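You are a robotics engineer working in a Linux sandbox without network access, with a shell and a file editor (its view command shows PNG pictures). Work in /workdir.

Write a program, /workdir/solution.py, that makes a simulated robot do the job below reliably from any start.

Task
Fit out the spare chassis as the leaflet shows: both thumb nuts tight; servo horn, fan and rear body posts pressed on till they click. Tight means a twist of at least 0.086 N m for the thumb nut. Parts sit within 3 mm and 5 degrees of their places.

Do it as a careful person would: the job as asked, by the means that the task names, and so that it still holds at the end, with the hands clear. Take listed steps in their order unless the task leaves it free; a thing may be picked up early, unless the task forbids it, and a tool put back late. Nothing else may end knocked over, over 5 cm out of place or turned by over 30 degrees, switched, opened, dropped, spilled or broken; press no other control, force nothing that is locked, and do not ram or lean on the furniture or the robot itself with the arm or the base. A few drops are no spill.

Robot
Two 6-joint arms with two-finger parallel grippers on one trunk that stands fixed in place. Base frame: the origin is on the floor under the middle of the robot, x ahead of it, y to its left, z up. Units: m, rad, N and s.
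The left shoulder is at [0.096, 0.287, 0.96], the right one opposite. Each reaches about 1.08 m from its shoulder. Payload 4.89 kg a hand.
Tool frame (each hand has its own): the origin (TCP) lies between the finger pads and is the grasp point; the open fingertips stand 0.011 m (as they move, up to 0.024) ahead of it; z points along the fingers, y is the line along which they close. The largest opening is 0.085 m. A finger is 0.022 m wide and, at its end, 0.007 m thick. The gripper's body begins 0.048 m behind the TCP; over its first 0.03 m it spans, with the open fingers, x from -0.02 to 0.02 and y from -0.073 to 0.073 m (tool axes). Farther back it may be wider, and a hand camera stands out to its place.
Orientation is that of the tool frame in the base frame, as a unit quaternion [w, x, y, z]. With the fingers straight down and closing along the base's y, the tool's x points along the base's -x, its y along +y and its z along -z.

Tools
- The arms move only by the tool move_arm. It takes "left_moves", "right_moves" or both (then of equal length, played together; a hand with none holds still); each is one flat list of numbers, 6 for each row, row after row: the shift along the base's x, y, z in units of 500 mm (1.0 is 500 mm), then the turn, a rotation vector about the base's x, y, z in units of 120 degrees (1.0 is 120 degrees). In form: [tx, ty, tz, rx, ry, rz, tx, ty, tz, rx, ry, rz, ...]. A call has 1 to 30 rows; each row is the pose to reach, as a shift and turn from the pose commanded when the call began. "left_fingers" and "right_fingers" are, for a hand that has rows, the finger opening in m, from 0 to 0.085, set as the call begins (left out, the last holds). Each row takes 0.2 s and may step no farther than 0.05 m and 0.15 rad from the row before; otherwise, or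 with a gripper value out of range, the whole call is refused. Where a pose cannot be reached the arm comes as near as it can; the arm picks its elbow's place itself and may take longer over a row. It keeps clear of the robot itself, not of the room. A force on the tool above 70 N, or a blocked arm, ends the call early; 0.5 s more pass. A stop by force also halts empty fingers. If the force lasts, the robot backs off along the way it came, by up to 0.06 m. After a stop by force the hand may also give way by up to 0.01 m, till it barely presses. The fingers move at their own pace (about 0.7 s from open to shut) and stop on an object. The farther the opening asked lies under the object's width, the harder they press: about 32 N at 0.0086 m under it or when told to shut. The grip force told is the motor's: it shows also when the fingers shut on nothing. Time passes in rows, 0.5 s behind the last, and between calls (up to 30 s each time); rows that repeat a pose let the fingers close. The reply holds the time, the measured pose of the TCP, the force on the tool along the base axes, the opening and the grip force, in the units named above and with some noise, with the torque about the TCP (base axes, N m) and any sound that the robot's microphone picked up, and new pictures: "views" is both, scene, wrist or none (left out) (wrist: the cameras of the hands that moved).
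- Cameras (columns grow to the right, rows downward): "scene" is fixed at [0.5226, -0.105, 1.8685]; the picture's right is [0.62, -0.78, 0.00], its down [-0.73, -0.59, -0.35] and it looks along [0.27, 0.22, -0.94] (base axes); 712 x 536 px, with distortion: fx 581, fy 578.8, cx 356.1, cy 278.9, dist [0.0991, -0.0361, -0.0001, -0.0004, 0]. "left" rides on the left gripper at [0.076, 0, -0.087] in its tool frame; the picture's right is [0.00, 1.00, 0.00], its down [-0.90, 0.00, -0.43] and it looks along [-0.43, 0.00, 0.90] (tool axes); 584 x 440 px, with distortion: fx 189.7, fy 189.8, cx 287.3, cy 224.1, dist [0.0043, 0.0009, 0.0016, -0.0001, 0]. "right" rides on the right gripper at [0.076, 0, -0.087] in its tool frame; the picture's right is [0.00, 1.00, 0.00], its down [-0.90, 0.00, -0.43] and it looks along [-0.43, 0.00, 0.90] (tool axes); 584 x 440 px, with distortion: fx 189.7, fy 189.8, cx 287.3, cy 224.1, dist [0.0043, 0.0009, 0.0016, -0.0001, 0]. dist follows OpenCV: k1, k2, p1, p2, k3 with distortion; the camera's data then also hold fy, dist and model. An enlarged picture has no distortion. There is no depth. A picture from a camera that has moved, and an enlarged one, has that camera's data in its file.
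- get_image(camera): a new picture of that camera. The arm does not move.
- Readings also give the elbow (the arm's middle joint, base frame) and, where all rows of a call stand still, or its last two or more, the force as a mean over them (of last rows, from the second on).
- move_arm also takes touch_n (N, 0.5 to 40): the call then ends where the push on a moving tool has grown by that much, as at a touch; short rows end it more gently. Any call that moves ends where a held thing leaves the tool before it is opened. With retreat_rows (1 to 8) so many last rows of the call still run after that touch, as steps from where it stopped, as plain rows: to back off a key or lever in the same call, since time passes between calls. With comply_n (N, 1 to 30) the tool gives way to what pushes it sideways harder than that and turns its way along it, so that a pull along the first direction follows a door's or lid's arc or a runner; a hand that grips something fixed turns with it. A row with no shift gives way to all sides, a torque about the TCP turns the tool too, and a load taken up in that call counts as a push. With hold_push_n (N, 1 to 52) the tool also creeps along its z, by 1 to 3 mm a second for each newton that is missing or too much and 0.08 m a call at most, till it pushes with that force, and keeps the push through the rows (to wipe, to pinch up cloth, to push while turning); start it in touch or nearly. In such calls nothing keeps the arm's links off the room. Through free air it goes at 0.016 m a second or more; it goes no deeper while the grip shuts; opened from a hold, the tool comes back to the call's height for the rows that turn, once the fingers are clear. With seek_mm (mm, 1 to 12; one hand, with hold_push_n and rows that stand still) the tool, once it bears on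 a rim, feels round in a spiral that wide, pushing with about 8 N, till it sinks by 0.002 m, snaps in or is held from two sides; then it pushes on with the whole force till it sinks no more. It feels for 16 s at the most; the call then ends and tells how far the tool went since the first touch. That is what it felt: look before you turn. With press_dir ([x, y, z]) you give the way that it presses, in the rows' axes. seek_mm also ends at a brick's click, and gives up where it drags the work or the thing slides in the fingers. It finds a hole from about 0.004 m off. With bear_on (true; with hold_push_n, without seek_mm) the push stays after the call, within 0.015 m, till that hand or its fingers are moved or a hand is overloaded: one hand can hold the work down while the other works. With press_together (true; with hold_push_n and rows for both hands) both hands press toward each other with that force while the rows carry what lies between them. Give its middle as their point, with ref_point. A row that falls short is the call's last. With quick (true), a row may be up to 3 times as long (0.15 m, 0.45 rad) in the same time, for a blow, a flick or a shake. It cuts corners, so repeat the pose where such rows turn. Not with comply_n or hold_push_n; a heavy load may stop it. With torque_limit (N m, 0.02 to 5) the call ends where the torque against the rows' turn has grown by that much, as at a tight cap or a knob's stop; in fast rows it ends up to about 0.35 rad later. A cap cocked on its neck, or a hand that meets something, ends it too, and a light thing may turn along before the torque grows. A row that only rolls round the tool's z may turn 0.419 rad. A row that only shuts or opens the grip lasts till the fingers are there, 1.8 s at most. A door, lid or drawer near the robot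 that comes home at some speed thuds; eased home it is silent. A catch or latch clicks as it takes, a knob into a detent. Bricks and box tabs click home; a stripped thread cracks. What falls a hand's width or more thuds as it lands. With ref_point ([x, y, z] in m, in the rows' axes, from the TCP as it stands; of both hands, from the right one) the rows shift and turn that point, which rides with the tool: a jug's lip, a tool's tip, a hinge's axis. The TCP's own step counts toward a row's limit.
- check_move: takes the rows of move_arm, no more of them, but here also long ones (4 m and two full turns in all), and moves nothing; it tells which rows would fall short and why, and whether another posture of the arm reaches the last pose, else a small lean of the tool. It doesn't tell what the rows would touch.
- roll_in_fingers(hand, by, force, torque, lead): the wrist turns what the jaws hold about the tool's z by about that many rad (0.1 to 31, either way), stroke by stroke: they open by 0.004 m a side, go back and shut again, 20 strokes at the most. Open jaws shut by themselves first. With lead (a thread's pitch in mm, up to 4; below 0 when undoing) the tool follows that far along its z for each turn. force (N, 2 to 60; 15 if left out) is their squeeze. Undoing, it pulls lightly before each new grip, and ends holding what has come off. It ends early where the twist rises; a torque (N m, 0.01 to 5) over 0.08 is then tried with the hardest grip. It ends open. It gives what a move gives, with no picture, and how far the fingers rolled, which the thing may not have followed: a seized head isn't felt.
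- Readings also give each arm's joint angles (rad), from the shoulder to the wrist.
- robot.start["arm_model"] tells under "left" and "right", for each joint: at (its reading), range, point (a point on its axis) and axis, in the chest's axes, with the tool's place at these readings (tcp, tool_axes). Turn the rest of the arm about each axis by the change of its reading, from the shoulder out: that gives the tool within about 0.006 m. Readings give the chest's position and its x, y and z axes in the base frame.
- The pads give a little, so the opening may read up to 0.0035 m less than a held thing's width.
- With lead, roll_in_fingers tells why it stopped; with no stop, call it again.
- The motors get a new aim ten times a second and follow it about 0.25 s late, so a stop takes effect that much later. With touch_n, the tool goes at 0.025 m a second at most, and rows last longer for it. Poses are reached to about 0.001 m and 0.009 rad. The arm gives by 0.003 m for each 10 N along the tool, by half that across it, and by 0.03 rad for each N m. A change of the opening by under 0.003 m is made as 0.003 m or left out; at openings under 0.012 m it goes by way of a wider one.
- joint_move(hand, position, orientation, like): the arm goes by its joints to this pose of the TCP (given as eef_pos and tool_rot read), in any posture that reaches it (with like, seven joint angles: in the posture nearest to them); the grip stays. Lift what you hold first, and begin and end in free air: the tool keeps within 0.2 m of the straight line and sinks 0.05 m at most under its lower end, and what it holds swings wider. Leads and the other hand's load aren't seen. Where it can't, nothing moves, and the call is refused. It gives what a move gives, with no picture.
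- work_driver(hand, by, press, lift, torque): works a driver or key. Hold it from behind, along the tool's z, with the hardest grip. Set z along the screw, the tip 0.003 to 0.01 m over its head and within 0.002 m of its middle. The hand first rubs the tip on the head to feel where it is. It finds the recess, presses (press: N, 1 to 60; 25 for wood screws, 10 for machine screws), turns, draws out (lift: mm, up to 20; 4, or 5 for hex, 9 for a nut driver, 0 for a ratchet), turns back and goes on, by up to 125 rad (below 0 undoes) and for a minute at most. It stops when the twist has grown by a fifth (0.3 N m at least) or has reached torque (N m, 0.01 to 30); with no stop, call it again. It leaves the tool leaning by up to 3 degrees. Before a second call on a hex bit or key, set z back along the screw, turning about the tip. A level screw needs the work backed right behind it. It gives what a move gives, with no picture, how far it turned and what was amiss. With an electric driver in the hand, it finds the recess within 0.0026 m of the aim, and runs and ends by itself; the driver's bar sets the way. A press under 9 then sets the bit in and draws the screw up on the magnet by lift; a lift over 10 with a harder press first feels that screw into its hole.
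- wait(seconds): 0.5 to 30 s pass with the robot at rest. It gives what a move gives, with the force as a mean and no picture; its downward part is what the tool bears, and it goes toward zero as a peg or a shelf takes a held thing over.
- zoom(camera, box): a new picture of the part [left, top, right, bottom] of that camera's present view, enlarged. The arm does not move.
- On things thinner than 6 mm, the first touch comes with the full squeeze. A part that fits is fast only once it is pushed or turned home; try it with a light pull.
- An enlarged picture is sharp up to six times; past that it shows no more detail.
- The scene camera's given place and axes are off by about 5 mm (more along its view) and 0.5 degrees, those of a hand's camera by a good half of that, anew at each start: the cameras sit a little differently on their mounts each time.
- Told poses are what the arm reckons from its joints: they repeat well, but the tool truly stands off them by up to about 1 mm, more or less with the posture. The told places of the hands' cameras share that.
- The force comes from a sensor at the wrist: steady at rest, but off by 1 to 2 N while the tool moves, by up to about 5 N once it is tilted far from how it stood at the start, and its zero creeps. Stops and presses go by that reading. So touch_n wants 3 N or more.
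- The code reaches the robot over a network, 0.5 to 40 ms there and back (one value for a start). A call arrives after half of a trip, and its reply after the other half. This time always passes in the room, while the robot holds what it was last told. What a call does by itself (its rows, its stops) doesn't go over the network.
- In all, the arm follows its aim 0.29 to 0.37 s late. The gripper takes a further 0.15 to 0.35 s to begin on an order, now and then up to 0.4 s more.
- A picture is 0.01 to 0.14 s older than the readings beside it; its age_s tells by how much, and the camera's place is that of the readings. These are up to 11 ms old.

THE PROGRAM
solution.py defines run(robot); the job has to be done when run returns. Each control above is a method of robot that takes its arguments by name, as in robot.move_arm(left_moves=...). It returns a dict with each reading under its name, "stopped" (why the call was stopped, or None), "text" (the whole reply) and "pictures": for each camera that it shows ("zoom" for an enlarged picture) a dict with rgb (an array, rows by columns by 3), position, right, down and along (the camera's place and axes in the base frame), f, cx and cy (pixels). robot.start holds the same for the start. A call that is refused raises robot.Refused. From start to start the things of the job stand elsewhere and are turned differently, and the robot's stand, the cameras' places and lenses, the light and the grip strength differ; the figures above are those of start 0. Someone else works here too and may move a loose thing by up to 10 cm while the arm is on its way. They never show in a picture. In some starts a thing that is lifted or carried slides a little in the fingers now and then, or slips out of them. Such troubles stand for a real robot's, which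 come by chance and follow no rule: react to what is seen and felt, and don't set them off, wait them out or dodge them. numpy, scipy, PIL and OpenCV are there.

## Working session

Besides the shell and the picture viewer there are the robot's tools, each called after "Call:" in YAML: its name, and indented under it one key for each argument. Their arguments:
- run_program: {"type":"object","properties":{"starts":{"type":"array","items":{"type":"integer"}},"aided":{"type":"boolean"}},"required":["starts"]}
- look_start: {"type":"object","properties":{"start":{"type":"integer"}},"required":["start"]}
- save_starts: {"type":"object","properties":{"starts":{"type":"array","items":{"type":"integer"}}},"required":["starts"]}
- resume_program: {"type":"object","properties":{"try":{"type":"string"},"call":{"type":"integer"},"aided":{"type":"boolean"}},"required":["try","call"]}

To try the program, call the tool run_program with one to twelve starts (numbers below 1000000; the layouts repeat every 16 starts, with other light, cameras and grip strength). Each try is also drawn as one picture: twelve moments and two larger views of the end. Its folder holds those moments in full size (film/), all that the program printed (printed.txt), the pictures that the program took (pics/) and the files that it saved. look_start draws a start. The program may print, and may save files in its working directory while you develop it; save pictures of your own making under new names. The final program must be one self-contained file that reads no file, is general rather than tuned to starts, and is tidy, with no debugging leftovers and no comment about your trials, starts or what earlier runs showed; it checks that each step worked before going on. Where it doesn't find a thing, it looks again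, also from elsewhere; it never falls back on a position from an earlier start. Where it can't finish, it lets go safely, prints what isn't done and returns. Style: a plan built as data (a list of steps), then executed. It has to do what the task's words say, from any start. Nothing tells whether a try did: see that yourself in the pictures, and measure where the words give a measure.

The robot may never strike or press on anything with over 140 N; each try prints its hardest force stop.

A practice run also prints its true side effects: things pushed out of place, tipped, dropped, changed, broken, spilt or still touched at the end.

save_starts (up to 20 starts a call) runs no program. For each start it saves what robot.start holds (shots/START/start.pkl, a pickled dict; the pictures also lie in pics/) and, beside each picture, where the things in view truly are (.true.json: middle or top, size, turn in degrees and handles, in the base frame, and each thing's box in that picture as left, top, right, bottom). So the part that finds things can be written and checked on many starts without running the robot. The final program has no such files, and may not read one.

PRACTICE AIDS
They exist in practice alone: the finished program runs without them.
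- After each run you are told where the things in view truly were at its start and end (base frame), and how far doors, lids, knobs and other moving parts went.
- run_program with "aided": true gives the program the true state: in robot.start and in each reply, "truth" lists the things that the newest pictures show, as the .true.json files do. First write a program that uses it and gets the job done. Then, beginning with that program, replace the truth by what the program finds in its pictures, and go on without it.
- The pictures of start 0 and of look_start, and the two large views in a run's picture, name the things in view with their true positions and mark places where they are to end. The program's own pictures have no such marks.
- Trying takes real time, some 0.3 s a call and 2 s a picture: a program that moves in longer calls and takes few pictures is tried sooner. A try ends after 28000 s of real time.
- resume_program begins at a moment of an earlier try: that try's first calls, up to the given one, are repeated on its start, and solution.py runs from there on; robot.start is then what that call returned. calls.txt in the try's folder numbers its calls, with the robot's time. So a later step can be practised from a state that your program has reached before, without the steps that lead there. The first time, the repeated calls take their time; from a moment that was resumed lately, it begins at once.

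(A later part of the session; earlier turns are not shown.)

```bash
cd /workdir && ls && cat build.sh && wc -l src/*.py && cat src/10_geo.py src/20_models.py
```

```text
an.py
ba.py
build.sh
cal.py
chfit.pkl
col.pkl
core.py
d1.py
d2.py
d3.py
d4.py
d5.py
devlib.py
dims.py
dv.py
ex.py
mont.py
pics
runs
shots
solution.py
src
start0
t1.py
t2.py
t3.py
t4.py
t5.py
t6.py
t7.py
t8.py
v
vis0.py
#!/bin/bash
# build.sh [extra dev files]
cd /workdir; cat src/*.py > core.py; cat core.py "$@" > solution.py; python3 -c "import ast;ast.parse(open('solution.py').read())"
  171 src/10_geo.py
  210 src/20_models.py
  178 src/30_view.py
  199 src/35_find.py
  142 src/40_arm.py
  197 src/50_plan.py
  162 src/60_bench.py
 1259 total
"""Fits out the spare chassis as its leaflet shows.

Things are found by matching solid models to the pictures of the hand cameras. Each step of
PLAN picks one part, carries it to its place on the chassis, seats it and checks the result.
Models are written in millimetres; everything else is in metres, radians and newtons.
"""
from dataclasses import dataclass, field
from functools import cached_property, lru_cache

import cv2
import numpy as np
from scipy.spatial import ConvexHull
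from scipy.spatial.transform import Rotation

MM = 0.001
DEG = np.pi / 180
UP = np.array([0.0, 0.0, 1.0])
TABLE = 0.74


class Trouble(Exception):
    """Something did not go as intended; the step is looked at again."""


# ---------------------------------------------------------------------------- poses and solids

def make_pose(position=(0, 0, 0), rotation=np.eye(3)):
    pose = np.eye(4)
    pose[:3, :3], pose[:3, 3] = rotation, position
    return pose


def turn(vector):
    return Rotation.from_rotvec(vector).as_matrix()


def turn_vector(rotation):
    return Rotation.from_matrix(rotation[..., :3, :3]).as_rotvec()


def spin(angle):
    return turn(UP * angle)


def apply(pose, points):
    return points @ pose[:3, :3].T + pose[:3, 3]


def inverse(pose):
    return make_pose(-pose[:3, :3].T @ pose[:3, 3], pose[:3, :3].T)


def shifted(pose, shift):
    return make_pose(pose[:3, 3] + shift, pose[:3, :3])


def raised(pose, height):
    return shifted(pose, UP * height)


def unit(vectors):
    return vectors / np.maximum(np.linalg.norm(vectors, axis=-1, keepdims=True), 1e-12)


def swing(start, end):
    """The smallest rotation that takes one unit vector to another."""
    axis = np.cross(start, end)
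    axis = unit(axis) if axis.any() else unit(np.cross(start, [0.6, 0.8, 0.01]))
    return turn(axis * np.arccos(np.clip(np.dot(start, end), -1, 1)))


def tilt_of(pose):
    return np.arccos(np.clip(pose[2, 2], -1, 1))


def difference(first, second):
    """Distance and angle between two poses."""
    return (np.linalg.norm(first[:3, 3] - second[:3, 3]),
            np.linalg.norm(turn_vector(first[:3, :3] @ second[:3, :3].T)))


def circle(diameter, x=0, y=0, corners=24):
    angles = np.arange(corners) * 2 * np.pi / corners
    return np.c_[x + diameter / 2 * np.cos(angles), y + diameter / 2 * np.sin(angles)]


def rect(length, width, radius=0.01, x=0, y=0):
    arcs = []
    for quarter, (sx, sy) in enumerate(((1, 1), (-1, 1), (-1, -1), (1, -1))):
        angles = (90 * quarter + np.array([0, 30, 60, 90])) * DEG
        arcs.append(np.c_[x + sx * (length / 2 - radius) + radius * np.cos(angles),
                          y + sy * (width / 2 - radius) + radius * np.sin(angles)])
    return np.concatenate(arcs)


def mirrored(half):
    return np.r_[half, np.multiply(half, [1, -1])]


def flat(outline, z):
    return np.c_[outline, np.full(len(outline), z)]


def prism(outline, bottom, top, bevel=0.0):
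    outline = np.asarray(outline, float)
    if not bevel:
        return np.r_[flat(outline, bottom), flat(outline, top)]
    middle, half = (outline.max(0) + outline.min(0)) / 2, np.ptp(outline, axis=0) / 2
    inset = middle + (outline - middle) * (1 - bevel / half)
    return np.r_[flat(inset, bottom), flat(outline, bottom + bevel),
                 flat(outline, top - bevel), flat(inset, top)]


def along_y(corners):
    """A prism whose outline is in x and z."""
    return corners[:, [0, 2, 1]]


def along_x(corners):
    """A prism whose outline is in y and z."""
    return corners[:, [2, 0, 1]]


def rod(start, end, diameter):
    span = np.subtract(end, start)
    upright = prism(circle(diameter, corners=12), 0, np.linalg.norm(span))
    return upright @ swing(UP, unit(span)).T + start


class Solid:
    """A convex piece of a model; one without thickness is a mark on an upward face.

    Only the outlines of exact pieces are matched to edges in pictures.
    """

    def __init__(self, colour, corners_mm, exact=True):
        self.colour, self.exact = colour, exact
        self.corners = np.asarray(corners_mm, float) * MM
        self.is_mark = np.ptp(self.corners[:, 2]) == 0

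    @cached_property
    def planes(self):
        planes = ConvexHull(self.corners).equations
        return planes[np.unique(planes.round(6), axis=0, return_index=True)[1]]

    def contains(self, points, margin=0.0):
        return (points @ self.planes[:, :3].T + self.planes[:, 3] < margin).all(1)

    def hides(self, points, eye, margin):
        """Which points have this solid between them and the eye."""
        near = points @ self.planes[:, :3].T + self.planes[:, 3] - margin
        far = self.planes[:, :3] @ eye + self.planes[:, 3] - margin
        crossing = near / np.where(near == far, 1, near - far)
        enters = np.where((near > 0) & (far <= 0), crossing, 0).max(1)
        leaves = np.where((near <= 0) & (far > 0), crossing, 1).min(1)
        return (enters < leaves) & ~((near > 0) & (far > 0)).any(1)

    def surface(self, spacing):
        """Points all over the surface, about this far apart."""
        points = []
        for a, b, c in self.corners[ConvexHull(self.corners).simplices]:
            count = int(max(map(np.linalg.norm, (b - a, c - a, c - b))) / spacing * 2) + 2
            u, v = np.mgrid[0:1:count * 1j, 0:1:count * 1j].reshape(2, -1, 1)
            points.append((a + u * (b - a) + v * (c - a))[(u + v)[:, 0] < 1.001])
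        points = np.concatenate([self.corners] + points)
        return points[np.unique((points / spacing).round(), axis=0, return_index=True)[1]]


def rough(colour, corners_mm):
    return Solid(colour, corners_mm, exact=False)


# ---------------------------------------------------------------------------- models
# A part's origin is under its middle. The chassis has x to the rear and y to the motor's side.

BOTH = (1, -1)


def servo_model():
    body = rect(40, 20, 1.4)
    return [Solid("black", prism(body, 0, 33.8, 0.8)), rough("red", prism(body, 12, 23)),
            rough("black", prism(body, 23, 33.4)), Solid("black", prism(rect(53.8, 17.9, 2), 25, 27.3, 0.4)),
            Solid("black", prism(circle(14.6, -10), 33, 36, 0.4)), Solid("gold", prism(circle(5.9, -10), 35, 41, 0.7))]


def horn_model():
    return [Solid("purple", prism(circle(15), 0, 11, 0.6)),
            Solid("purple", prism(np.r_[circle(11.4), circle(6.6, 0, -21.7)], 6, 10, 0.4)),
            rough("steel", prism(circle(5.6), 10.5, 12, 0.6)), rough("steel", prism(circle(4.6, 0, -21), 11, 15.8, 1.3))]


def control_model():
    body = rect(38, 36, 2)
    ridges = [rect(2.4, 21.5, x=16.2 * s) for s in BOTH] + [rect(21.5, 2.4, y=16.2 * s) for s in BOTH]
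    return ([Solid("black", prism(body, 0, 18, 0.6)), rough("mirror", prism(body, 11, 18)),
             rough("steel", flat(rect(37, 35, 2), 18))] + [Solid("steel", prism(ridge, 17, 21)) for ridge in ridges])


def receiver_model():
    return [Solid("green", prism(rect(34, 26, 1.8), 0, 17, 0.75))]


def fan_model():
    return [Solid("yellow", prism(rect(29.5, 29.5, 2.7), 0, 11.7, 0.4)), Solid("black", flat(circle(26.7), 11.7))]


def pack_model():
    cells = np.r_[circle(23.2, 23.1, 11.6), circle(23.2, -23.1, 11.6)]
    return [Solid("orange", along_y(prism(cells, -22.1, 22.1, 1.3))), Solid("white", flat(rect(44.7, 30.6), 23.2))]


def ribbed_model(colour, outline, thickness, rib, hole, hole_x):
    return ([Solid(colour, prism(outline, 0, thickness, 0.4))]
            + [Solid("any", flat(circle(hole, hole_x * s), thickness)) for s in BOTH]
            + [Solid(colour, prism(rib, 1.2, 12, 0.9))])


def nut_model():
    return [Solid("gold", prism(circle(16), 0, 10.2, 0.5)), Solid("any", flat(circle(4.3), 10.2))]


def bumper_model():
    y = np.linspace(-74, 74, 15)
    outline = np.r_[np.c_[-21 + 20.4 * abs(y / 74) ** 2.41, y], rect(6, 148, 3, 18)]
    return [Solid("foam", prism(outline, 0, 22, 0.8))] + [Solid("black", flat(circle(7.5, 5, 28 * s), 22)) for s in BOTH]


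def post_model():
    return [rough("any", prism(circle(6), -10, 0.1)), Solid("white", prism(circle(12.8), 0, 9.6, 0.3)),
            Solid("white", prism(circle(7.3), 1, 53.2, 1.4))]


def pocket_model(colour, x, y, length, width, end_wall, side_wall, height):
    walls = ([rect(1.8, end_wall, x=x + s * (length / 2 + 0.9), y=y) for s in BOTH]
             + [rect(side_wall, 1.8, x=x, y=y + s * (width / 2 + 0.9)) for s in BOTH])
    return [Solid(colour, prism(wall, 3, height, 0.3)) for wall in walls]


def axle_model(x, shock_x, shock_z, tower_x, tower_z):
    solids = []
    for s in BOTH:
        foot, head = np.array([shock_x, 57 * s, shock_z - 43]), np.array([shock_x, 30 * s, shock_z])
        tower = [(0, 30), (18 * s, 30), (34 * s, tower_z), (28 * s, tower_z), (0, tower_z - 11)]
        solids += [rough("any", prism([(x - 18, 15 * s), (x + 18, 15 * s), (x + 8, 72 * s), (x - 8, 72 * s)], 6, 11)),
                   rough("any", rod((x, 12 * s, 21), (x, 70 * s, 21), 3.5)),
                   Solid("steel", rod((x, 70 * s, 21), (x, 94 * s, 21), 4)),
                   Solid("purple", along_y(prism(circle(13.3, x, 21, 6), *sorted((79.2 * s, 83.6 * s))))),
                   Solid("black", prism(rect(14, 9.7, 2, x, 74 * s), 5.7, 36.5, 1)),
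                   Solid("blue", prism(rect(34.8, 7.4, 1, x, 11.6 * s), 3, 33, 1)),
                   Solid("steel", rod((x, 14.8 * s, 34), (x, 72 * s, 38), 3)),
                   rough("any", rod(foot, head, 14)),
                   rough("black", along_x(prism(tower, tower_x - 1.5, tower_x + 1.5)))]
    return solids + [Solid("white", along_y(prism(circle(32.6, x, 21), -5, 5)))]


def chassis_model():
    nose = mirrored([(-198.2, 33.8), (-191.3, 56.2), (-188.3, 60), (-163, 60), (-160, 57.5), (-150.8, 28)])
    deck = mirrored([(-105.6, 27), (-94.8, 71), (-90.8, 74), (96.6, 74), (100.6, 71), (109.4, 27)])
    solids = [rough("black", prism(rect(320, 46), 1, 4)), Solid("carbon", prism(nose, 1, 4, 0.3)),
              Solid("carbon", prism(deck, 1, 4, 0.3)), Solid("carbon", prism(rect(40, 44.4, 3, 146.2), 1, 4, 0.3))]
    solids += pocket_model("blue", -66, 45, 41.6, 21.6, 11, 31, 15.8)
    solids += pocket_model("black", -15, 45, 35.6, 27.6, 18, 25, 8)
    solids += pocket_model("black", 33, 45, 39.6, 37.6, 28, 30, 8)
    for s in BOTH:
        solids += pocket_model("black", 36.2 * s, -46.5, 70.6, 46.5, 38, 60, 8)
        solids += [Solid("blue", prism(circle(7, 81 * s, -46.5), 3, 27.8, 0.4)),
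                   Solid("steel", prism(circle(4, 81 * s, -46.5), 20, 39, 0.7))]
    solids += [Solid("black", prism(rect(173.6, 13.8, 2, -30.8), 27, 29.6, 0.3)),
               Solid("black", along_y(prism(circle(29.4, 80, 24, 32), 63, 72, 0.5))),
               Solid("red", along_y(prism(circle(35.3, 80, 24, 32), 14, 64, 0.5))),
               Solid("blue", prism(rect(39.7, 4.8, 1, 80, 11.4), 3, 42, 1)),
               rough("cream", along_y(prism(circle(42, 80, 30, 32), 2, 8.7)))]
    solids += axle_model(-129, -112, 52, -119, 60) + axle_model(129, 105, 59, 112, 66)
    for s in BOTH:
        solids += [Solid("black", prism(rect(17.7, 21.6, 2, 156.1, 22.9 * s), 26.8, 33.2, 0.5)),
                   Solid("black", prism(circle(12.9, 158.4, 27.1 * s), 28, 44.5, 0.4)),
                   Solid("black", prism(circle(5.5, -174, 28 * s), 3, 72, 1.5))]
    return solids


def stand_model(plate, rests, pegs):
    return ([Solid("black", prism(plate, 0, 6, 0.4))] + [Solid("cream", prism(rest, 5, 16, 0.4)) for rest in rests]
            + [Solid("cream", prism(circle(diameter, x, y), 5, top, 0.3)) for diameter, x, y, top in pegs])


def fingertip(width):
    """How far the fingertips stand ahead of the TCP at this opening."""
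    gap = width / MM
    return (np.sqrt(57.15 ** 2 - (gap / 2 - 5) ** 2) - 32.7 + 0.59 * (gap / 85) ** 2) * MM


PAD = np.array([(-10.93, -37.5), (10.93, -37.5)] + [(s * (5.93 + 5 * np.cos(angle)), 5 * np.sin(angle) - 5)
                                                   for s in BOTH for angle in np.linspace(0, 90, 5) * DEG])


@lru_cache(maxsize=64)
def finger_model(width):
    tip, gap = fingertip(width) / MM, width / MM / 2
    solids = []
    for s in BOTH:
        def link(outline, breadth):
            return rough("any", along_x(prism(np.multiply(outline, [s, 1]), -breadth / 2, breadth / 2)))

        at = np.array([gap, tip])
        solids += [Solid("any", along_y(prism(PAD + [0, tip], *sorted((s * gap, s * (gap + 6.5)))))),
                   link(at + [(3, -7), (10, -7), (13.5, -11), (14.5, -36), (3, -36)], 16),
                   link(at + [(1.5, -40), (15, -36), (31, -46), (31, -57), (1.5, -50)], 28),
                   link(np.r_[circle(12, gap + 7.5, tip - 44.5, 8), circle(12, 13.2, -77.5, 8)], 39),
                   link(np.r_[circle(12, gap + 25.5, tip - 51, 8), [(64 + gap / 4, tip - 66), (60, -92), (20, -92)]], 28)]
    return solids


HAND_BODY = [rough("any", prism(rect(75, 76, 20), -100, -66)), rough("any", prism(circle(84), -200, -100)),
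             rough("any", np.r_[prism(rect(36, 32, x=82), -116, -82), prism(rect(10, 16, x=38), -140, -124)])]


def turns_about_z(count):
    return [spin(2 * np.pi * step / count) for step in range(count)]


@dataclass(eq=False)
class Kind:
    """What a thing looks like and how it may be held.

    key is its most telling colour. Each grip is the direction that the fingers close along
    and the block (middle, size, in mm) that they then bear on.
    """
    name: str
    model: list
    key: str
    symmetries: list
    grips: list = field(default_factory=list)

    @cached_property
    def corners(self):
        corners = np.concatenate([solid.corners for solid in self.model])
        return corners[ConvexHull(corners).vertices]

    @cached_property
    def size(self):
        return np.ptp(self.corners, axis=0)

    @cached_property
    def middle(self):
        return self.corners.min(0) + self.size / 2

    @property
    def radius(self):
        return np.linalg.norm(self.size) / 2


X, Y = 0, 1
ONE_WAY, TWO_WAY, FOUR_WAY, ROUND = map(turns_about_z, (1, 2, 4, 24))


def block_grips(middle, size, axes=(X, Y)):
    return [(axis, middle, size) for axis in axes]


CHASSIS = Kind("chassis", chassis_model(), "carbon", ONE_WAY)
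WIDE_STAND = Kind("wide stand", stand_model(
    rect(199, 74, 3), [rect(8, 28, 0.5, 50 * s, 19.5) for s in BOTH],
    [(10.2, -66, -19.5, 15), (10.2, -22, -19.5, 15), (13.3, 22, -19.5, 17), (13.3, 66, -19.5, 17)]), "black", ONE_WAY)
NARROW_STAND = Kind("narrow stand", stand_model(
    rect(159, 54, 3), [rect(6, 34, 0.5, x) for x in (14, 46)], [(11.2, -46.5, 0, 16)]), "black", ONE_WAY)
SERVO = Kind("steering servo", servo_model(), "black", ONE_WAY,
             block_grips((0, 0, 17), (38, 20, 33), [Y]) + block_grips((0, 0, 26), (53.8, 16, 3), [X]))
HORN = Kind("servo horn", horn_model(), "purple", ONE_WAY, block_grips((0, 0, 5.5), (15, 3, 10), [X]))
CONTROL = Kind("speed control", control_model(), "steel", TWO_WAY, block_grips((0, 0, 9), (38, 36, 18)))
RECEIVER = Kind("receiver", receiver_model(), "green", TWO_WAY, block_grips((0, 0, 8.5), (34, 26, 17)))
FAN = Kind("fan", fan_model(), "yellow", FOUR_WAY, block_grips((0, 0, 5.85), (29.5, 29.5, 11.7), [Y]))
PACK = Kind("battery pack", pack_model(), "orange", TWO_WAY,
            block_grips((0, 0, 11.6), (60, 44.2, 23.2), [Y]) + block_grips((0, 0, 11.6), (69.4, 42, 5), [X]))
STRAP = Kind("battery strap", ribbed_model("blue", rect(180, 18, 5.5), 2.4, rect(70, 9.7, 2), 4.8, 81), "blue", TWO_WAY,
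             block_grips((0, 0, 7.2), (70, 9.7, 9.6)))
NUT = Kind("thumb nut", nut_model(), "gold", ROUND, block_grips((0, 0, 5.1), (3, 16, 10), [Y]))
BUMPER = Kind("foam bumper", bumper_model(), "foam", ONE_WAY, block_grips((0, 0, 11), (42, 30, 22), [X]))
PLATE = Kind("bumper plate", ribbed_model("red", rect(78, 22, 5.3), 2.5, rect(31.6, 12, 2), 7.5, 28), "red", TWO_WAY,
             block_grips((0, 0, 7.25), (31.6, 12, 9.5)))
POST = Kind("body post", post_model(), "white", ROUND, block_grips((0, 0, 31), (3, 7.3, 42), [Y]))
```

```bash
cd /workdir && cat src/30_view.py src/35_find.py
```

```text
# ---------------------------------------------------------------------------- pictures and edge fits

MAT_RGB = np.array([125.0, 170.0, 160.0])
# Ranges of log brightness, log red over green and log blue over green, with the mat at MAT_RGB.
COLOURS = {
    "mat": (4.1, 5.6, -0.36, -0.19, -0.13, 0.00), "black": (2.4, 4.35, -0.16, 0.14, -0.25, 0.05),
    "carbon": (3.2, 4.9, -0.08, 0.12, -0.24, 0.02), "foam": (3.5, 4.7, -0.15, 0.03, -0.10, 0.02),
    "steel": (4.3, 5.8, -0.09, 0.10, -0.25, -0.02), "white": (4.6, 6.5, -0.08, 0.10, -0.16, 0.06),
    "cream": (4.2, 6.2, -0.04, 0.12, -0.38, -0.15), "gold": (3.5, 6.2, -0.08, 0.28, -1.00, -0.42),
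    "yellow": (4.1, 5.6, -0.02, 0.20, -1.90, -0.65), "orange": (4.0, 5.4, 0.35, 0.85, -0.95, -0.35),
    "red": (3.6, 5.3, 0.55, 1.80, -0.28, 0.05), "purple": (3.0, 5.8, 0.25, 1.50, 0.25, 1.50),
    "blue": (2.8, 5.8, -2.80, -0.35, 0.08, 0.90), "green": (3.5, 5.4, -0.95, -0.33, -0.65, -0.25)}
LABELS = {name: label for label, name in enumerate([*COLOURS, "any", "fingers"])}
LABELS["mirror"] = LABELS["any"]
POLISHED = ("gold", "purple", "blue", "steel")


def mat_colour(rgb, before):
    """The colour of the cutting mat in this picture, which serves as the white balance."""
    pixels = rgb[::4, ::4].reshape(-1, 3) + 1.0
    red, blue = pixels[:, 0] / pixels[:, 1], pixels[:, 2] / pixels[:, 1]
    teal = (red > 0.62) & (red < 0.86) & (blue > 0.76) & (blue < 1.1) & (pixels[:, 1] > 0.5 * before[1])
    return np.median(pixels[teal], axis=0) if teal.mean() > 0.12 else before


class View:
    """A picture of a hand camera, with the camera's calibrated pose."""

    def __init__(self, picture, arm):
        axes, _, back = np.linalg.svd(np.c_[picture["right"], picture["down"], picture["along"]])
        told = make_pose(picture["position"], axes @ back)
        self.rgb, self.focal = picture["rgb"], picture["f"]
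        self.centre = np.array([picture["cx"], picture["cy"]])
        self.size = np.array(self.rgb.shape[1::-1])
        self.frame, self.hand = told @ arm.mount_error, told @ inverse(CAMERA)
        self.width = arm.width
        self.mat_rgb = arm.mat_rgb = mat_colour(self.rgb, arm.mat_rgb)

    @property
    def eye(self):
        return self.frame[:3, 3]

    def depth(self, points):
        return (points - self.eye) @ self.frame[:3, 2]

    def project(self, points):
        seen = (points - self.eye) @ self.frame[:3, :3]
        return self.focal * seen[..., :2] / np.maximum(seen[..., 2:], 0.01) + self.centre

    def on_plane(self, pixels, height):
        rays = np.c_[(pixels - self.centre) / self.focal, np.ones(len(pixels))] @ self.frame[:3, :3].T
        return self.eye + rays * (height - self.eye[2]) / np.minimum(rays[:, 2:], -0.05)

    def shows(self, pixels, border=0):
        return ((pixels >= border) & (pixels <= self.size - 1 - border)).all(-1)

    @cached_property
    def contrast(self):
        """The picture in a form that makes more of a change of colour than of a shadow."""
        level = np.log(cv2.GaussianBlur(self.rgb.astype(np.float32), (0, 0), 0.8) + 20)
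        return level - 0.6 * level.mean(2, keepdims=True)

    @cached_property
    def colours(self):
        """How well each pixel fits each colour class."""
        smooth = cv2.GaussianBlur(self.rgb.astype(np.float32), (0, 0), 0.8)
        level = np.log(smooth * (MAT_RGB / self.mat_rgb).astype(np.float32) + 12)
        features = (level.mean(2), level[..., 0] - level[..., 1], level[..., 2] - level[..., 1])
        glare = 0.6 * (smooth[..., :2].min(2) > 240)
        fits = []
        for name, ranges in COLOURS.items():
            miss = sum(((feature - np.clip(feature, low, high)) / softness) ** 2
                       for feature, low, high, softness in zip(features, ranges[::2], ranges[1::2], (0.25, 0.06, 0.07)))
            fits.append(np.maximum(np.exp(-miss), glare) if name in POLISHED else np.exp(-miss))
        return np.array(fits + [np.full(glare.shape, 0.5)] * 2, np.float32)

    def paint(self, labels, model, pose, corner=(0, 0), colour=None):
        """Draws a model's colour classes into a label picture whose top left is at this pixel."""
        from_above = apply(inverse(pose), self.eye)[2] > 0
        for solid in model if from_above else [solid for solid in model[::-1] if not solid.is_mark]:
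            ring = cv2.convexHull(((self.project(apply(pose, solid.corners)) - corner) * 16).astype(np.int32))
            cv2.fillConvexPoly(labels, ring, LABELS[colour or solid.colour], shift=4)

    def outline(self, model, pose, others, spacing):
        """Visible points on the outlines of a model, and the outlines' directions there."""
        eye = apply(inverse(pose), self.eye)
        points, tangents, owners = [], [], []
        for index, solid in enumerate(model):
            if not solid.exact or (solid.is_mark and eye[2] < solid.corners[0, 2] + 0.02):
                continue
            ring = solid.corners[cv2.convexHull(self.project(apply(pose, solid.corners)).astype(np.float32),
                                                returnPoints=False)[:, 0]]
            sides = np.roll(ring, -1, 0) - ring
            ends = np.cumsum(np.linalg.norm(sides, axis=1))
            stations = np.arange(spacing / 2, ends[-1], spacing)
            side = np.searchsorted(ends, stations)
            points.append(ring[side] + sides[side] + unit(sides[side]) * (stations - ends[side])[:, None])
            tangents.append(unit(sides[side]))
            owners.append(np.full(len(side), index))
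        points, tangents, owners = map(np.concatenate, (points, tangents, owners))
        placed = apply(pose, points)
        pixels = self.project(placed)
        visible = self.shows(pixels, 6)
        margins = np.array([-0.1 * MM if solid.is_mark else 0.2 * MM for solid in model])[owners]
        for solids, where in [(model, pose)] + others:
            back = inverse(where)
            for index, solid in enumerate(solids):
                if solid.is_mark or (solids is model and solid.colour != "any" and not solid.exact and len(model) < 20):
                    continue
                box = self.project(apply(where, solid.corners))
                near = visible & ((pixels > box.min(0) - 9) & (pixels < box.max(0) + 9)).all(1)
                near &= (owners != index) | (solids is not model)
                if near.any():
                    margin = margins[near, None] if solids is model else 0.5 * MM
                    visible[near] = ~solid.hides(apply(back, placed[near]), apply(back, self.eye), margin)
        return points[visible], tangents[visible]

    def find_edges(self, points, tangents, reach):
        """For outline points: the direction across, and the offset and strength of the edge found."""
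        normals = unit(np.cross(points - self.eye, tangents))
        half_pixel = np.median(self.depth(points)) / self.focal / 2
        offsets = np.arange(-int(reach / half_pixel) - 3, int(reach / half_pixel) + 4) * half_pixel
        profile = 0
        for slide in (-0.3 * MM, 0, 0.3 * MM):
            pixels = self.project((points + tangents * slide)[:, None] + normals[:, None] * offsets[:, None])
            profile += cv2.remap(self.contrast, pixels.astype(np.float32), None, cv2.INTER_LINEAR,
                                 borderMode=cv2.BORDER_REPLICATE) / 3
        slope = np.linalg.norm(profile[:, 4:] - profile[:, :-4], axis=2)
        before, middle, after = slope[:, :-2], slope[:, 1:-1], slope[:, 2:]
        peak = (middle > before) & (middle >= after)
        offsets = offsets[3:-3] + peak * half_pixel / 2 * (before - after) / np.minimum(before - 2 * middle + after, -1e-6)
        best = np.arange(len(points)), (peak * middle * np.exp(-(1.06 * offsets / reach) ** 2)).argmax(1)
        return normals, offsets[best], (middle * peak)[best]


def fit_edges(sights, pose, slack, reach=2.5 * MM, prior=None, axes=np.eye(3), spacing=0.8 * MM):
    """Moves a pose until the model's outlines lie on edges.

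    sights: (view, model, other placed models that may hide it). slack: how far the pose is
    expected to be from the prior, along and about the given axes (mm, degrees).
    Gives the pose and the share of the outline that met an edge.
    """
    prior = pose if prior is None else prior
    frame = np.kron(np.eye(2), axes.T) / (np.array(slack) * np.repeat([MM, DEG], 3))[:, None]
    stiffness = frame.T @ frame
    finest = max(0.5 * MM, 1.6 * min(view.depth(pose[:3, 3]) / view.focal for view, _, _ in sights))
    for round_, reach in enumerate(np.r_[np.geomspace(max(reach, finest), finest, 6), finest, finest]):
        if round_ in (0, 4):
            outlines = [(view, *view.outline(model, pose, others, spacing)) for view, model, others in sights]
        found = [(points, *view.find_edges(points, tangents @ pose[:3, :3].T, reach))
                 for view, local, tangents in outlines if len(local) for points in [apply(pose, local)]]
        if not found:
            return pose, 0.0
        points, normals, offsets, strength = map(np.concatenate, zip(*found))
        jacobian = np.c_[normals, np.cross(points - pose[:3, 3], normals)]
        away = np.r_[pose[:3, 3] - prior[:3, 3], turn_vector(pose[:3, :3] @ prior[:3, :3].T)]
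        trust, step = np.clip(strength / 0.12, 0, 1) ** 2, np.zeros(6)
        for _ in range(8):
            weights = trust / (1 + ((offsets - jacobian @ step) / (0.3 * reach)) ** 2) / reach ** 2
            step = np.linalg.solve(jacobian.T @ (jacobian * weights[:, None]) + stiffness,
                                   jacobian.T @ (weights * offsets) - stiffness @ away)
        pose = make_pose(pose[:3, 3] + step[:3], turn(step[3:]) @ pose[:3, :3])
    return pose, np.mean((abs(offsets - jacobian @ step) < 0.6 * finest) & (strength > 0.04))


def mount_error(views):
    """How the camera sits off its told place, from pictures of the finger pads."""
    for view in views:
        view.frame = CAMERA
    sights = [(view, finger_model(view.width), []) for view in views]
    pads = make_pose(UP * 0.01)
    sights = [(view, [Solid(s.colour, s.corners / MM - UP * 10, s.exact) for s in model], []) for view, model, _ in sights]
    starts = [shifted(pads, CAMERA[:3, :2] @ (np.array(shift) * 3.5 * MM)) for shift in ((0, 0), (1, 0), (-1, 0), (0, 1), (0, -1))]
    fits = [fit_edges(sights, start, (4, 4, 4, 0.5, 0.5, 0.5), 5 * MM, pads, spacing=0.4 * MM) for start in starts]
    found, share = max(fits, key=lambda fit: fit[1])
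    return inverse(CAMERA) @ pads @ inverse(found) @ CAMERA, share


# ---------------------------------------------------------------------------- finding things by colour

RING = LABELS["any"]
GOOD_MERIT = 0.85
BACK_OF_TABLE = 0.92


class Evidence:
    """What a view shows that the things already known do not explain."""

    def __init__(self, view, known, largest=None):
        self.view = view
        labels = np.zeros(view.rgb.shape[:2], np.uint8)
        for model, pose in known:
            view.paint(labels, model, pose)
        view.paint(labels, finger_model(view.width), view.hand, colour="fingers")
        explained = np.take_along_axis(view.colours, labels[None], 0)
        self.hidden = self.clutter = labels == LABELS["fingers"]
        if largest:
            self.clutter = self.hidden | self.surroundings((labels == 0) & (explained[0] < 0.5), largest)
        layers = np.r_[view.colours[:RING] - explained, explained - 1, np.ones_like(explained)] * ~self.clutter
        self.layers = np.pad(layers, ((0, 0), (1, 1), (1, 1)))

    def surroundings(self, strange, largest):
        """The pixels off the mat, and those of bulky things at the back of the table."""
        view = self.view
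        familiar = cv2.morphologyEx((~strange & ~self.hidden).astype(np.uint8), cv2.MORPH_OPEN, np.ones((9, 9), np.uint8))
        if not familiar.any():
            return strange
        off_mat = cv2.fillConvexPoly(np.ones_like(familiar), cv2.convexHull(cv2.findNonZero(familiar)), 0)
        rows, columns = np.indices(strange.shape).reshape(2, -1)
        at_back = view.on_plane(np.c_[columns, rows], TABLE)[:, 0].reshape(strange.shape) > BACK_OF_TABLE
        span = int(largest * view.focal / (view.eye[2] - TABLE))
        bulky = cv2.morphologyEx(((strange | self.hidden) & at_back).astype(np.uint8) | off_mat, cv2.MORPH_OPEN,
                                 np.ones((span, span), np.uint8))
        bulky = cv2.dilate(bulky, np.ones((span // 3,) * 2, np.uint8)) & at_back
        return (bulky | cv2.dilate(off_mat, np.ones((9, 9), np.uint8))).astype(bool) & strange

    def template(self, kind, pose):
        """Sample pixels of a model and of a ring round it: class, place from its middle, area of each."""
        middle = apply(pose, kind.middle)
        scale = self.view.focal / max(self.view.depth(middle), 0.05)
        ring = int(np.clip(3 * MM * scale, 2, 12))
        pixels = np.clip(self.view.project(apply(pose, kind.corners)), -self.view.size, 2 * self.view.size)
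        corner = pixels.min(0) - ring - 1
        labels = np.zeros((np.ptp(pixels, axis=0)[::-1] + 2 * ring + 3).astype(int), np.uint8)
        self.view.paint(labels, kind.model, pose, corner)
        grown = cv2.dilate(labels, np.ones((2 * ring + 1,) * 2, np.uint8)) > 0
        stride = int(np.sqrt(grown.sum() / 500)) + 1
        rows, columns = np.nonzero((grown & (labels != RING))[::stride, ::stride])
        classes = labels[rows * stride, columns * stride]
        places = np.c_[columns, rows] * stride + corner - self.view.project(middle)
        return np.where(classes == 0, RING, classes), places, (stride / scale) ** 2

    def sample(self, classes, places, middles):
        pixels = np.clip((self.view.project(middles) + 1.5).astype(np.float32)[:, None] + places.astype(np.float32),
                         0, (self.view.size + 1).astype(np.float32)).astype(np.int32)
        return self.layers[classes, pixels[..., 1], pixels[..., 0]]


def placed(kind, rotation, middle):
    return make_pose(middle - rotation @ kind.middle, rotation)


def best_match(kind, evidence, rotation, middles):
    """The score and pose of the best of these places for the model's middle."""
    total = np.zeros(len(middles))
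    pose = placed(kind, rotation, middles.mean(0))
    for item in evidence:
        classes, places, area = item.template(kind, pose)
        total += item.sample(classes, places, middles).sum(1) * area
    return total.max(), placed(kind, rotation, middles[total.argmax()])


def match_quality(kind, evidence, pose):
    """Near 1 where a model explains its pixels and stands free, near 0 or below where it does not."""
    gain, seen = np.zeros(2), np.zeros(2)
    for item in evidence:
        classes, places, _ = item.template(kind, pose)
        middle, ring = apply(pose, kind.middle)[None], classes == RING
        gain += np.bincount(ring, item.sample(classes, places, middle)[0], 2) / max(len(ring), 1)
        seen += np.bincount(ring, item.sample(RING + 1, places, middle)[0], 2) / max(len(ring), 1)
    return gain / np.maximum(seen, 1e-6) @ [1, 0.7] * min(1.0, seen.sum() / 0.7)


def grid(spans, counts):
    return np.stack(np.meshgrid(*[np.linspace(-span, span, count) for span, count in zip(spans, counts)]), -1).reshape(-1, 3)


def attitudes(kind, tumbled):
    """Rotations worth trying: upright, or else lying any other way."""
    count = 36 if kind.radius > 0.03 else 24
    if not tumbled:
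        return turns_about_z(count)[:max(1, count // len(kind.symmetries))]
    sides = turns_about_z(4)[:max(1, 4 // len(kind.symmetries))]
    tilts = (25, 50, 75, 90, 110, 140, 180) if kind.symmetries is ROUND else (25, 55, 90, 115, 150, 180)
    return [yaw @ turn([tilt * DEG, 0, 0]) @ side for tilt in tilts for side in sides for yaw in turns_about_z(count)]


def scan(kind, evidence, around, radius, rotations, lifts):
    """The best few poses near a place, the model's lowest point so far above the table."""
    step = max(radius / 8, min(kind.size.min() / 6, 4 * MM))
    offsets = grid((radius, radius, 0), (2 * int(radius / step) + 1,) * 2 + (1,))
    offsets = (offsets[:, None] + np.outer(lifts, UP)).reshape(-1, 3)
    matches = []
    for rotation in rotations:
        height = TABLE - ((kind.corners - kind.middle) @ rotation[2]).min()
        matches.append(best_match(kind, evidence, rotation, offsets + [*around[:2], height]))
    return [pose for _, pose in sorted(matches, key=lambda match: -match[0])[:4]]


def polish(kind, evidence, pose, upright):
    """Climbs to the best match near a pose."""
    for step in (4 * MM, 2 * MM, 1 * MM):
        angle = min(step / kind.radius * 1.5, 15 * DEG)
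        turns = [np.eye(3)] + [turn(axis * angle * s) for axis in ([UP] if upright else np.eye(3)) for s in BOTH]
        offsets = grid((step, step, 0), (5, 5, 1)) if upright else grid((step,) * 3, (5, 5, 3))
        for _ in range(8):
            before = pose
            score, pose = max((best_match(kind, evidence, change @ pose[:3, :3], apply(pose, kind.middle) + offsets)
                               for change in turns), key=lambda match: match[0])
            pose = raised(pose, max(0.0, TABLE - 1.5 * MM - apply(pose, kind.corners)[:, 2].min()))
            if np.less(difference(before, pose), (0.6 * step, 1e-6)).all():
                break
    return score, pose


def likely_places(kind, evidence, on_table):
    """Where the views show unexplained patches of a thing's key colour."""
    found = []
    for item in evidence:
        view = item.view
        span = max(3, int(kind.size[:2].min() * 0.8 * view.focal / (view.eye[2] - TABLE)))
        level = cv2.blur(cv2.blur(np.maximum(item.layers[LABELS[kind.key], 1:-1, 1:-1], 0), (span, span)), (span, span))
        rows, columns = np.nonzero((level == cv2.dilate(level, np.ones((span, span), np.uint8))) & (level > 0.06))
        places = view.on_plane(np.c_[columns, rows], TABLE + kind.size[2] / 2)
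        found += [(value, place) for value, place in zip(level[rows, columns], places) if on_table(place)]
    chosen = []
    for _, place in sorted(found, key=lambda entry: -entry[0]):
        if all(np.linalg.norm(place - other) > max(0.4 * kind.radius, 0.012) for other in chosen):
            chosen.append(place)
    return chosen[:12]


def search(kind, evidence, on_table, tumbled=False):
    """The best match for a thing anywhere in the views: quality and pose."""
    loose = bool(kind.grips)
    best = (-1.0, None)
    for place in likely_places(kind, evidence, on_table):
        near = [item for item in evidence if item.view.shows(item.view.project(place), -20)]
        lifts = np.array([0, 7, 15]) * MM if loose and len(near) > 1 else [0]
        radius = max(0.55 * kind.radius, 0.014)
        pose = scan(kind, near, place, radius, attitudes(kind, tumbled), lifts)[0]
        if match_quality(kind, near, pose) > best[0] - 0.25:
            pose = polish(kind, near, pose, not tumbled)[1]
            best = max(best, (match_quality(kind, near, pose), pose), key=lambda match: match[0])
    return best


def fins_crosswise(views, pose):
    """Whether the speed control's fins run across the x of this pose."""
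    along, across = 0.0, 0.0
    for view in views:
        top = apply(pose, grid((11 * MM, 11 * MM, 0), (60, 60, 1)) + UP * 18 * MM).reshape(60, 60, 3)
        patch = cv2.remap(view.contrast.sum(2), view.project(top).astype(np.float32), None, cv2.INTER_LINEAR)
        along, across = along + patch.mean(0).var(), across + patch.mean(1).var()
    return along > across


def refine(kind, evidence, pose, others):
    """Fits a rough pose to the edges; gives a merit of up to about 1, and the pose."""
    sights = [(item.view, kind.model, others + [(finger_model(item.view.width), item.view.hand)]) for item in evidence]
    spacing = max(0.6 * MM, kind.radius / 50)
    starts = [pose]
    if kind is CONTROL and fins_crosswise([item.view for item in evidence], pose):
        starts = [pose @ make_pose(rotation=spin(np.pi / 2))]
    if tilt_of(pose) < 20 * DEG:
        level = placed(kind, swing(starts[0][:3, 2], UP) @ starts[0][:3, :3], apply(pose, kind.middle))
        starts += [level] + [raised(level, TABLE - level[2, 3])] * int(level[2, 3] < TABLE + 4 * MM)
    slacks = ((3, 3, 3, 10, 10, 10), (3, 3, 3, 0.02, 0.02, 10), (3, 3, 0.1, 0.02, 0.02, 10))
    fits = [fit_edges(sights, start, slack, spacing=spacing) for start, slack in zip(starts, slacks)]
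    return max(((0.6 * (share + bonus) + 0.5 * match_quality(kind, evidence, pose), pose)
                for (pose, share), bonus in zip(fits, (0, 0.03, 0.06))), key=lambda match: match[0])


def locate(kind, evidence, guess, others, radius):
    """The exact pose of a part that close views show near a guess: merit and pose."""
    middle = apply(guess, kind.middle)
    lowest = apply(guess, kind.corners)[:, 2].min() - TABLE
    lifts = np.unique(np.r_[0, 6 * MM, 14 * MM, max(lowest, 0)].round(3))
    best = refine(kind, evidence, polish(kind, evidence, guess, False)[1], others)
    for tumbled in (False, True):
        if best[0] < GOOD_MERIT or (kind is SERVO and not tumbled):
            for pose in scan(kind, evidence, middle, radius, attitudes(kind, tumbled), lifts)[:4 if tumbled else 2]:
                best = max(best, refine(kind, evidence, polish(kind, evidence, pose, False)[1], others),
                           key=lambda match: match[0])
    return best
```

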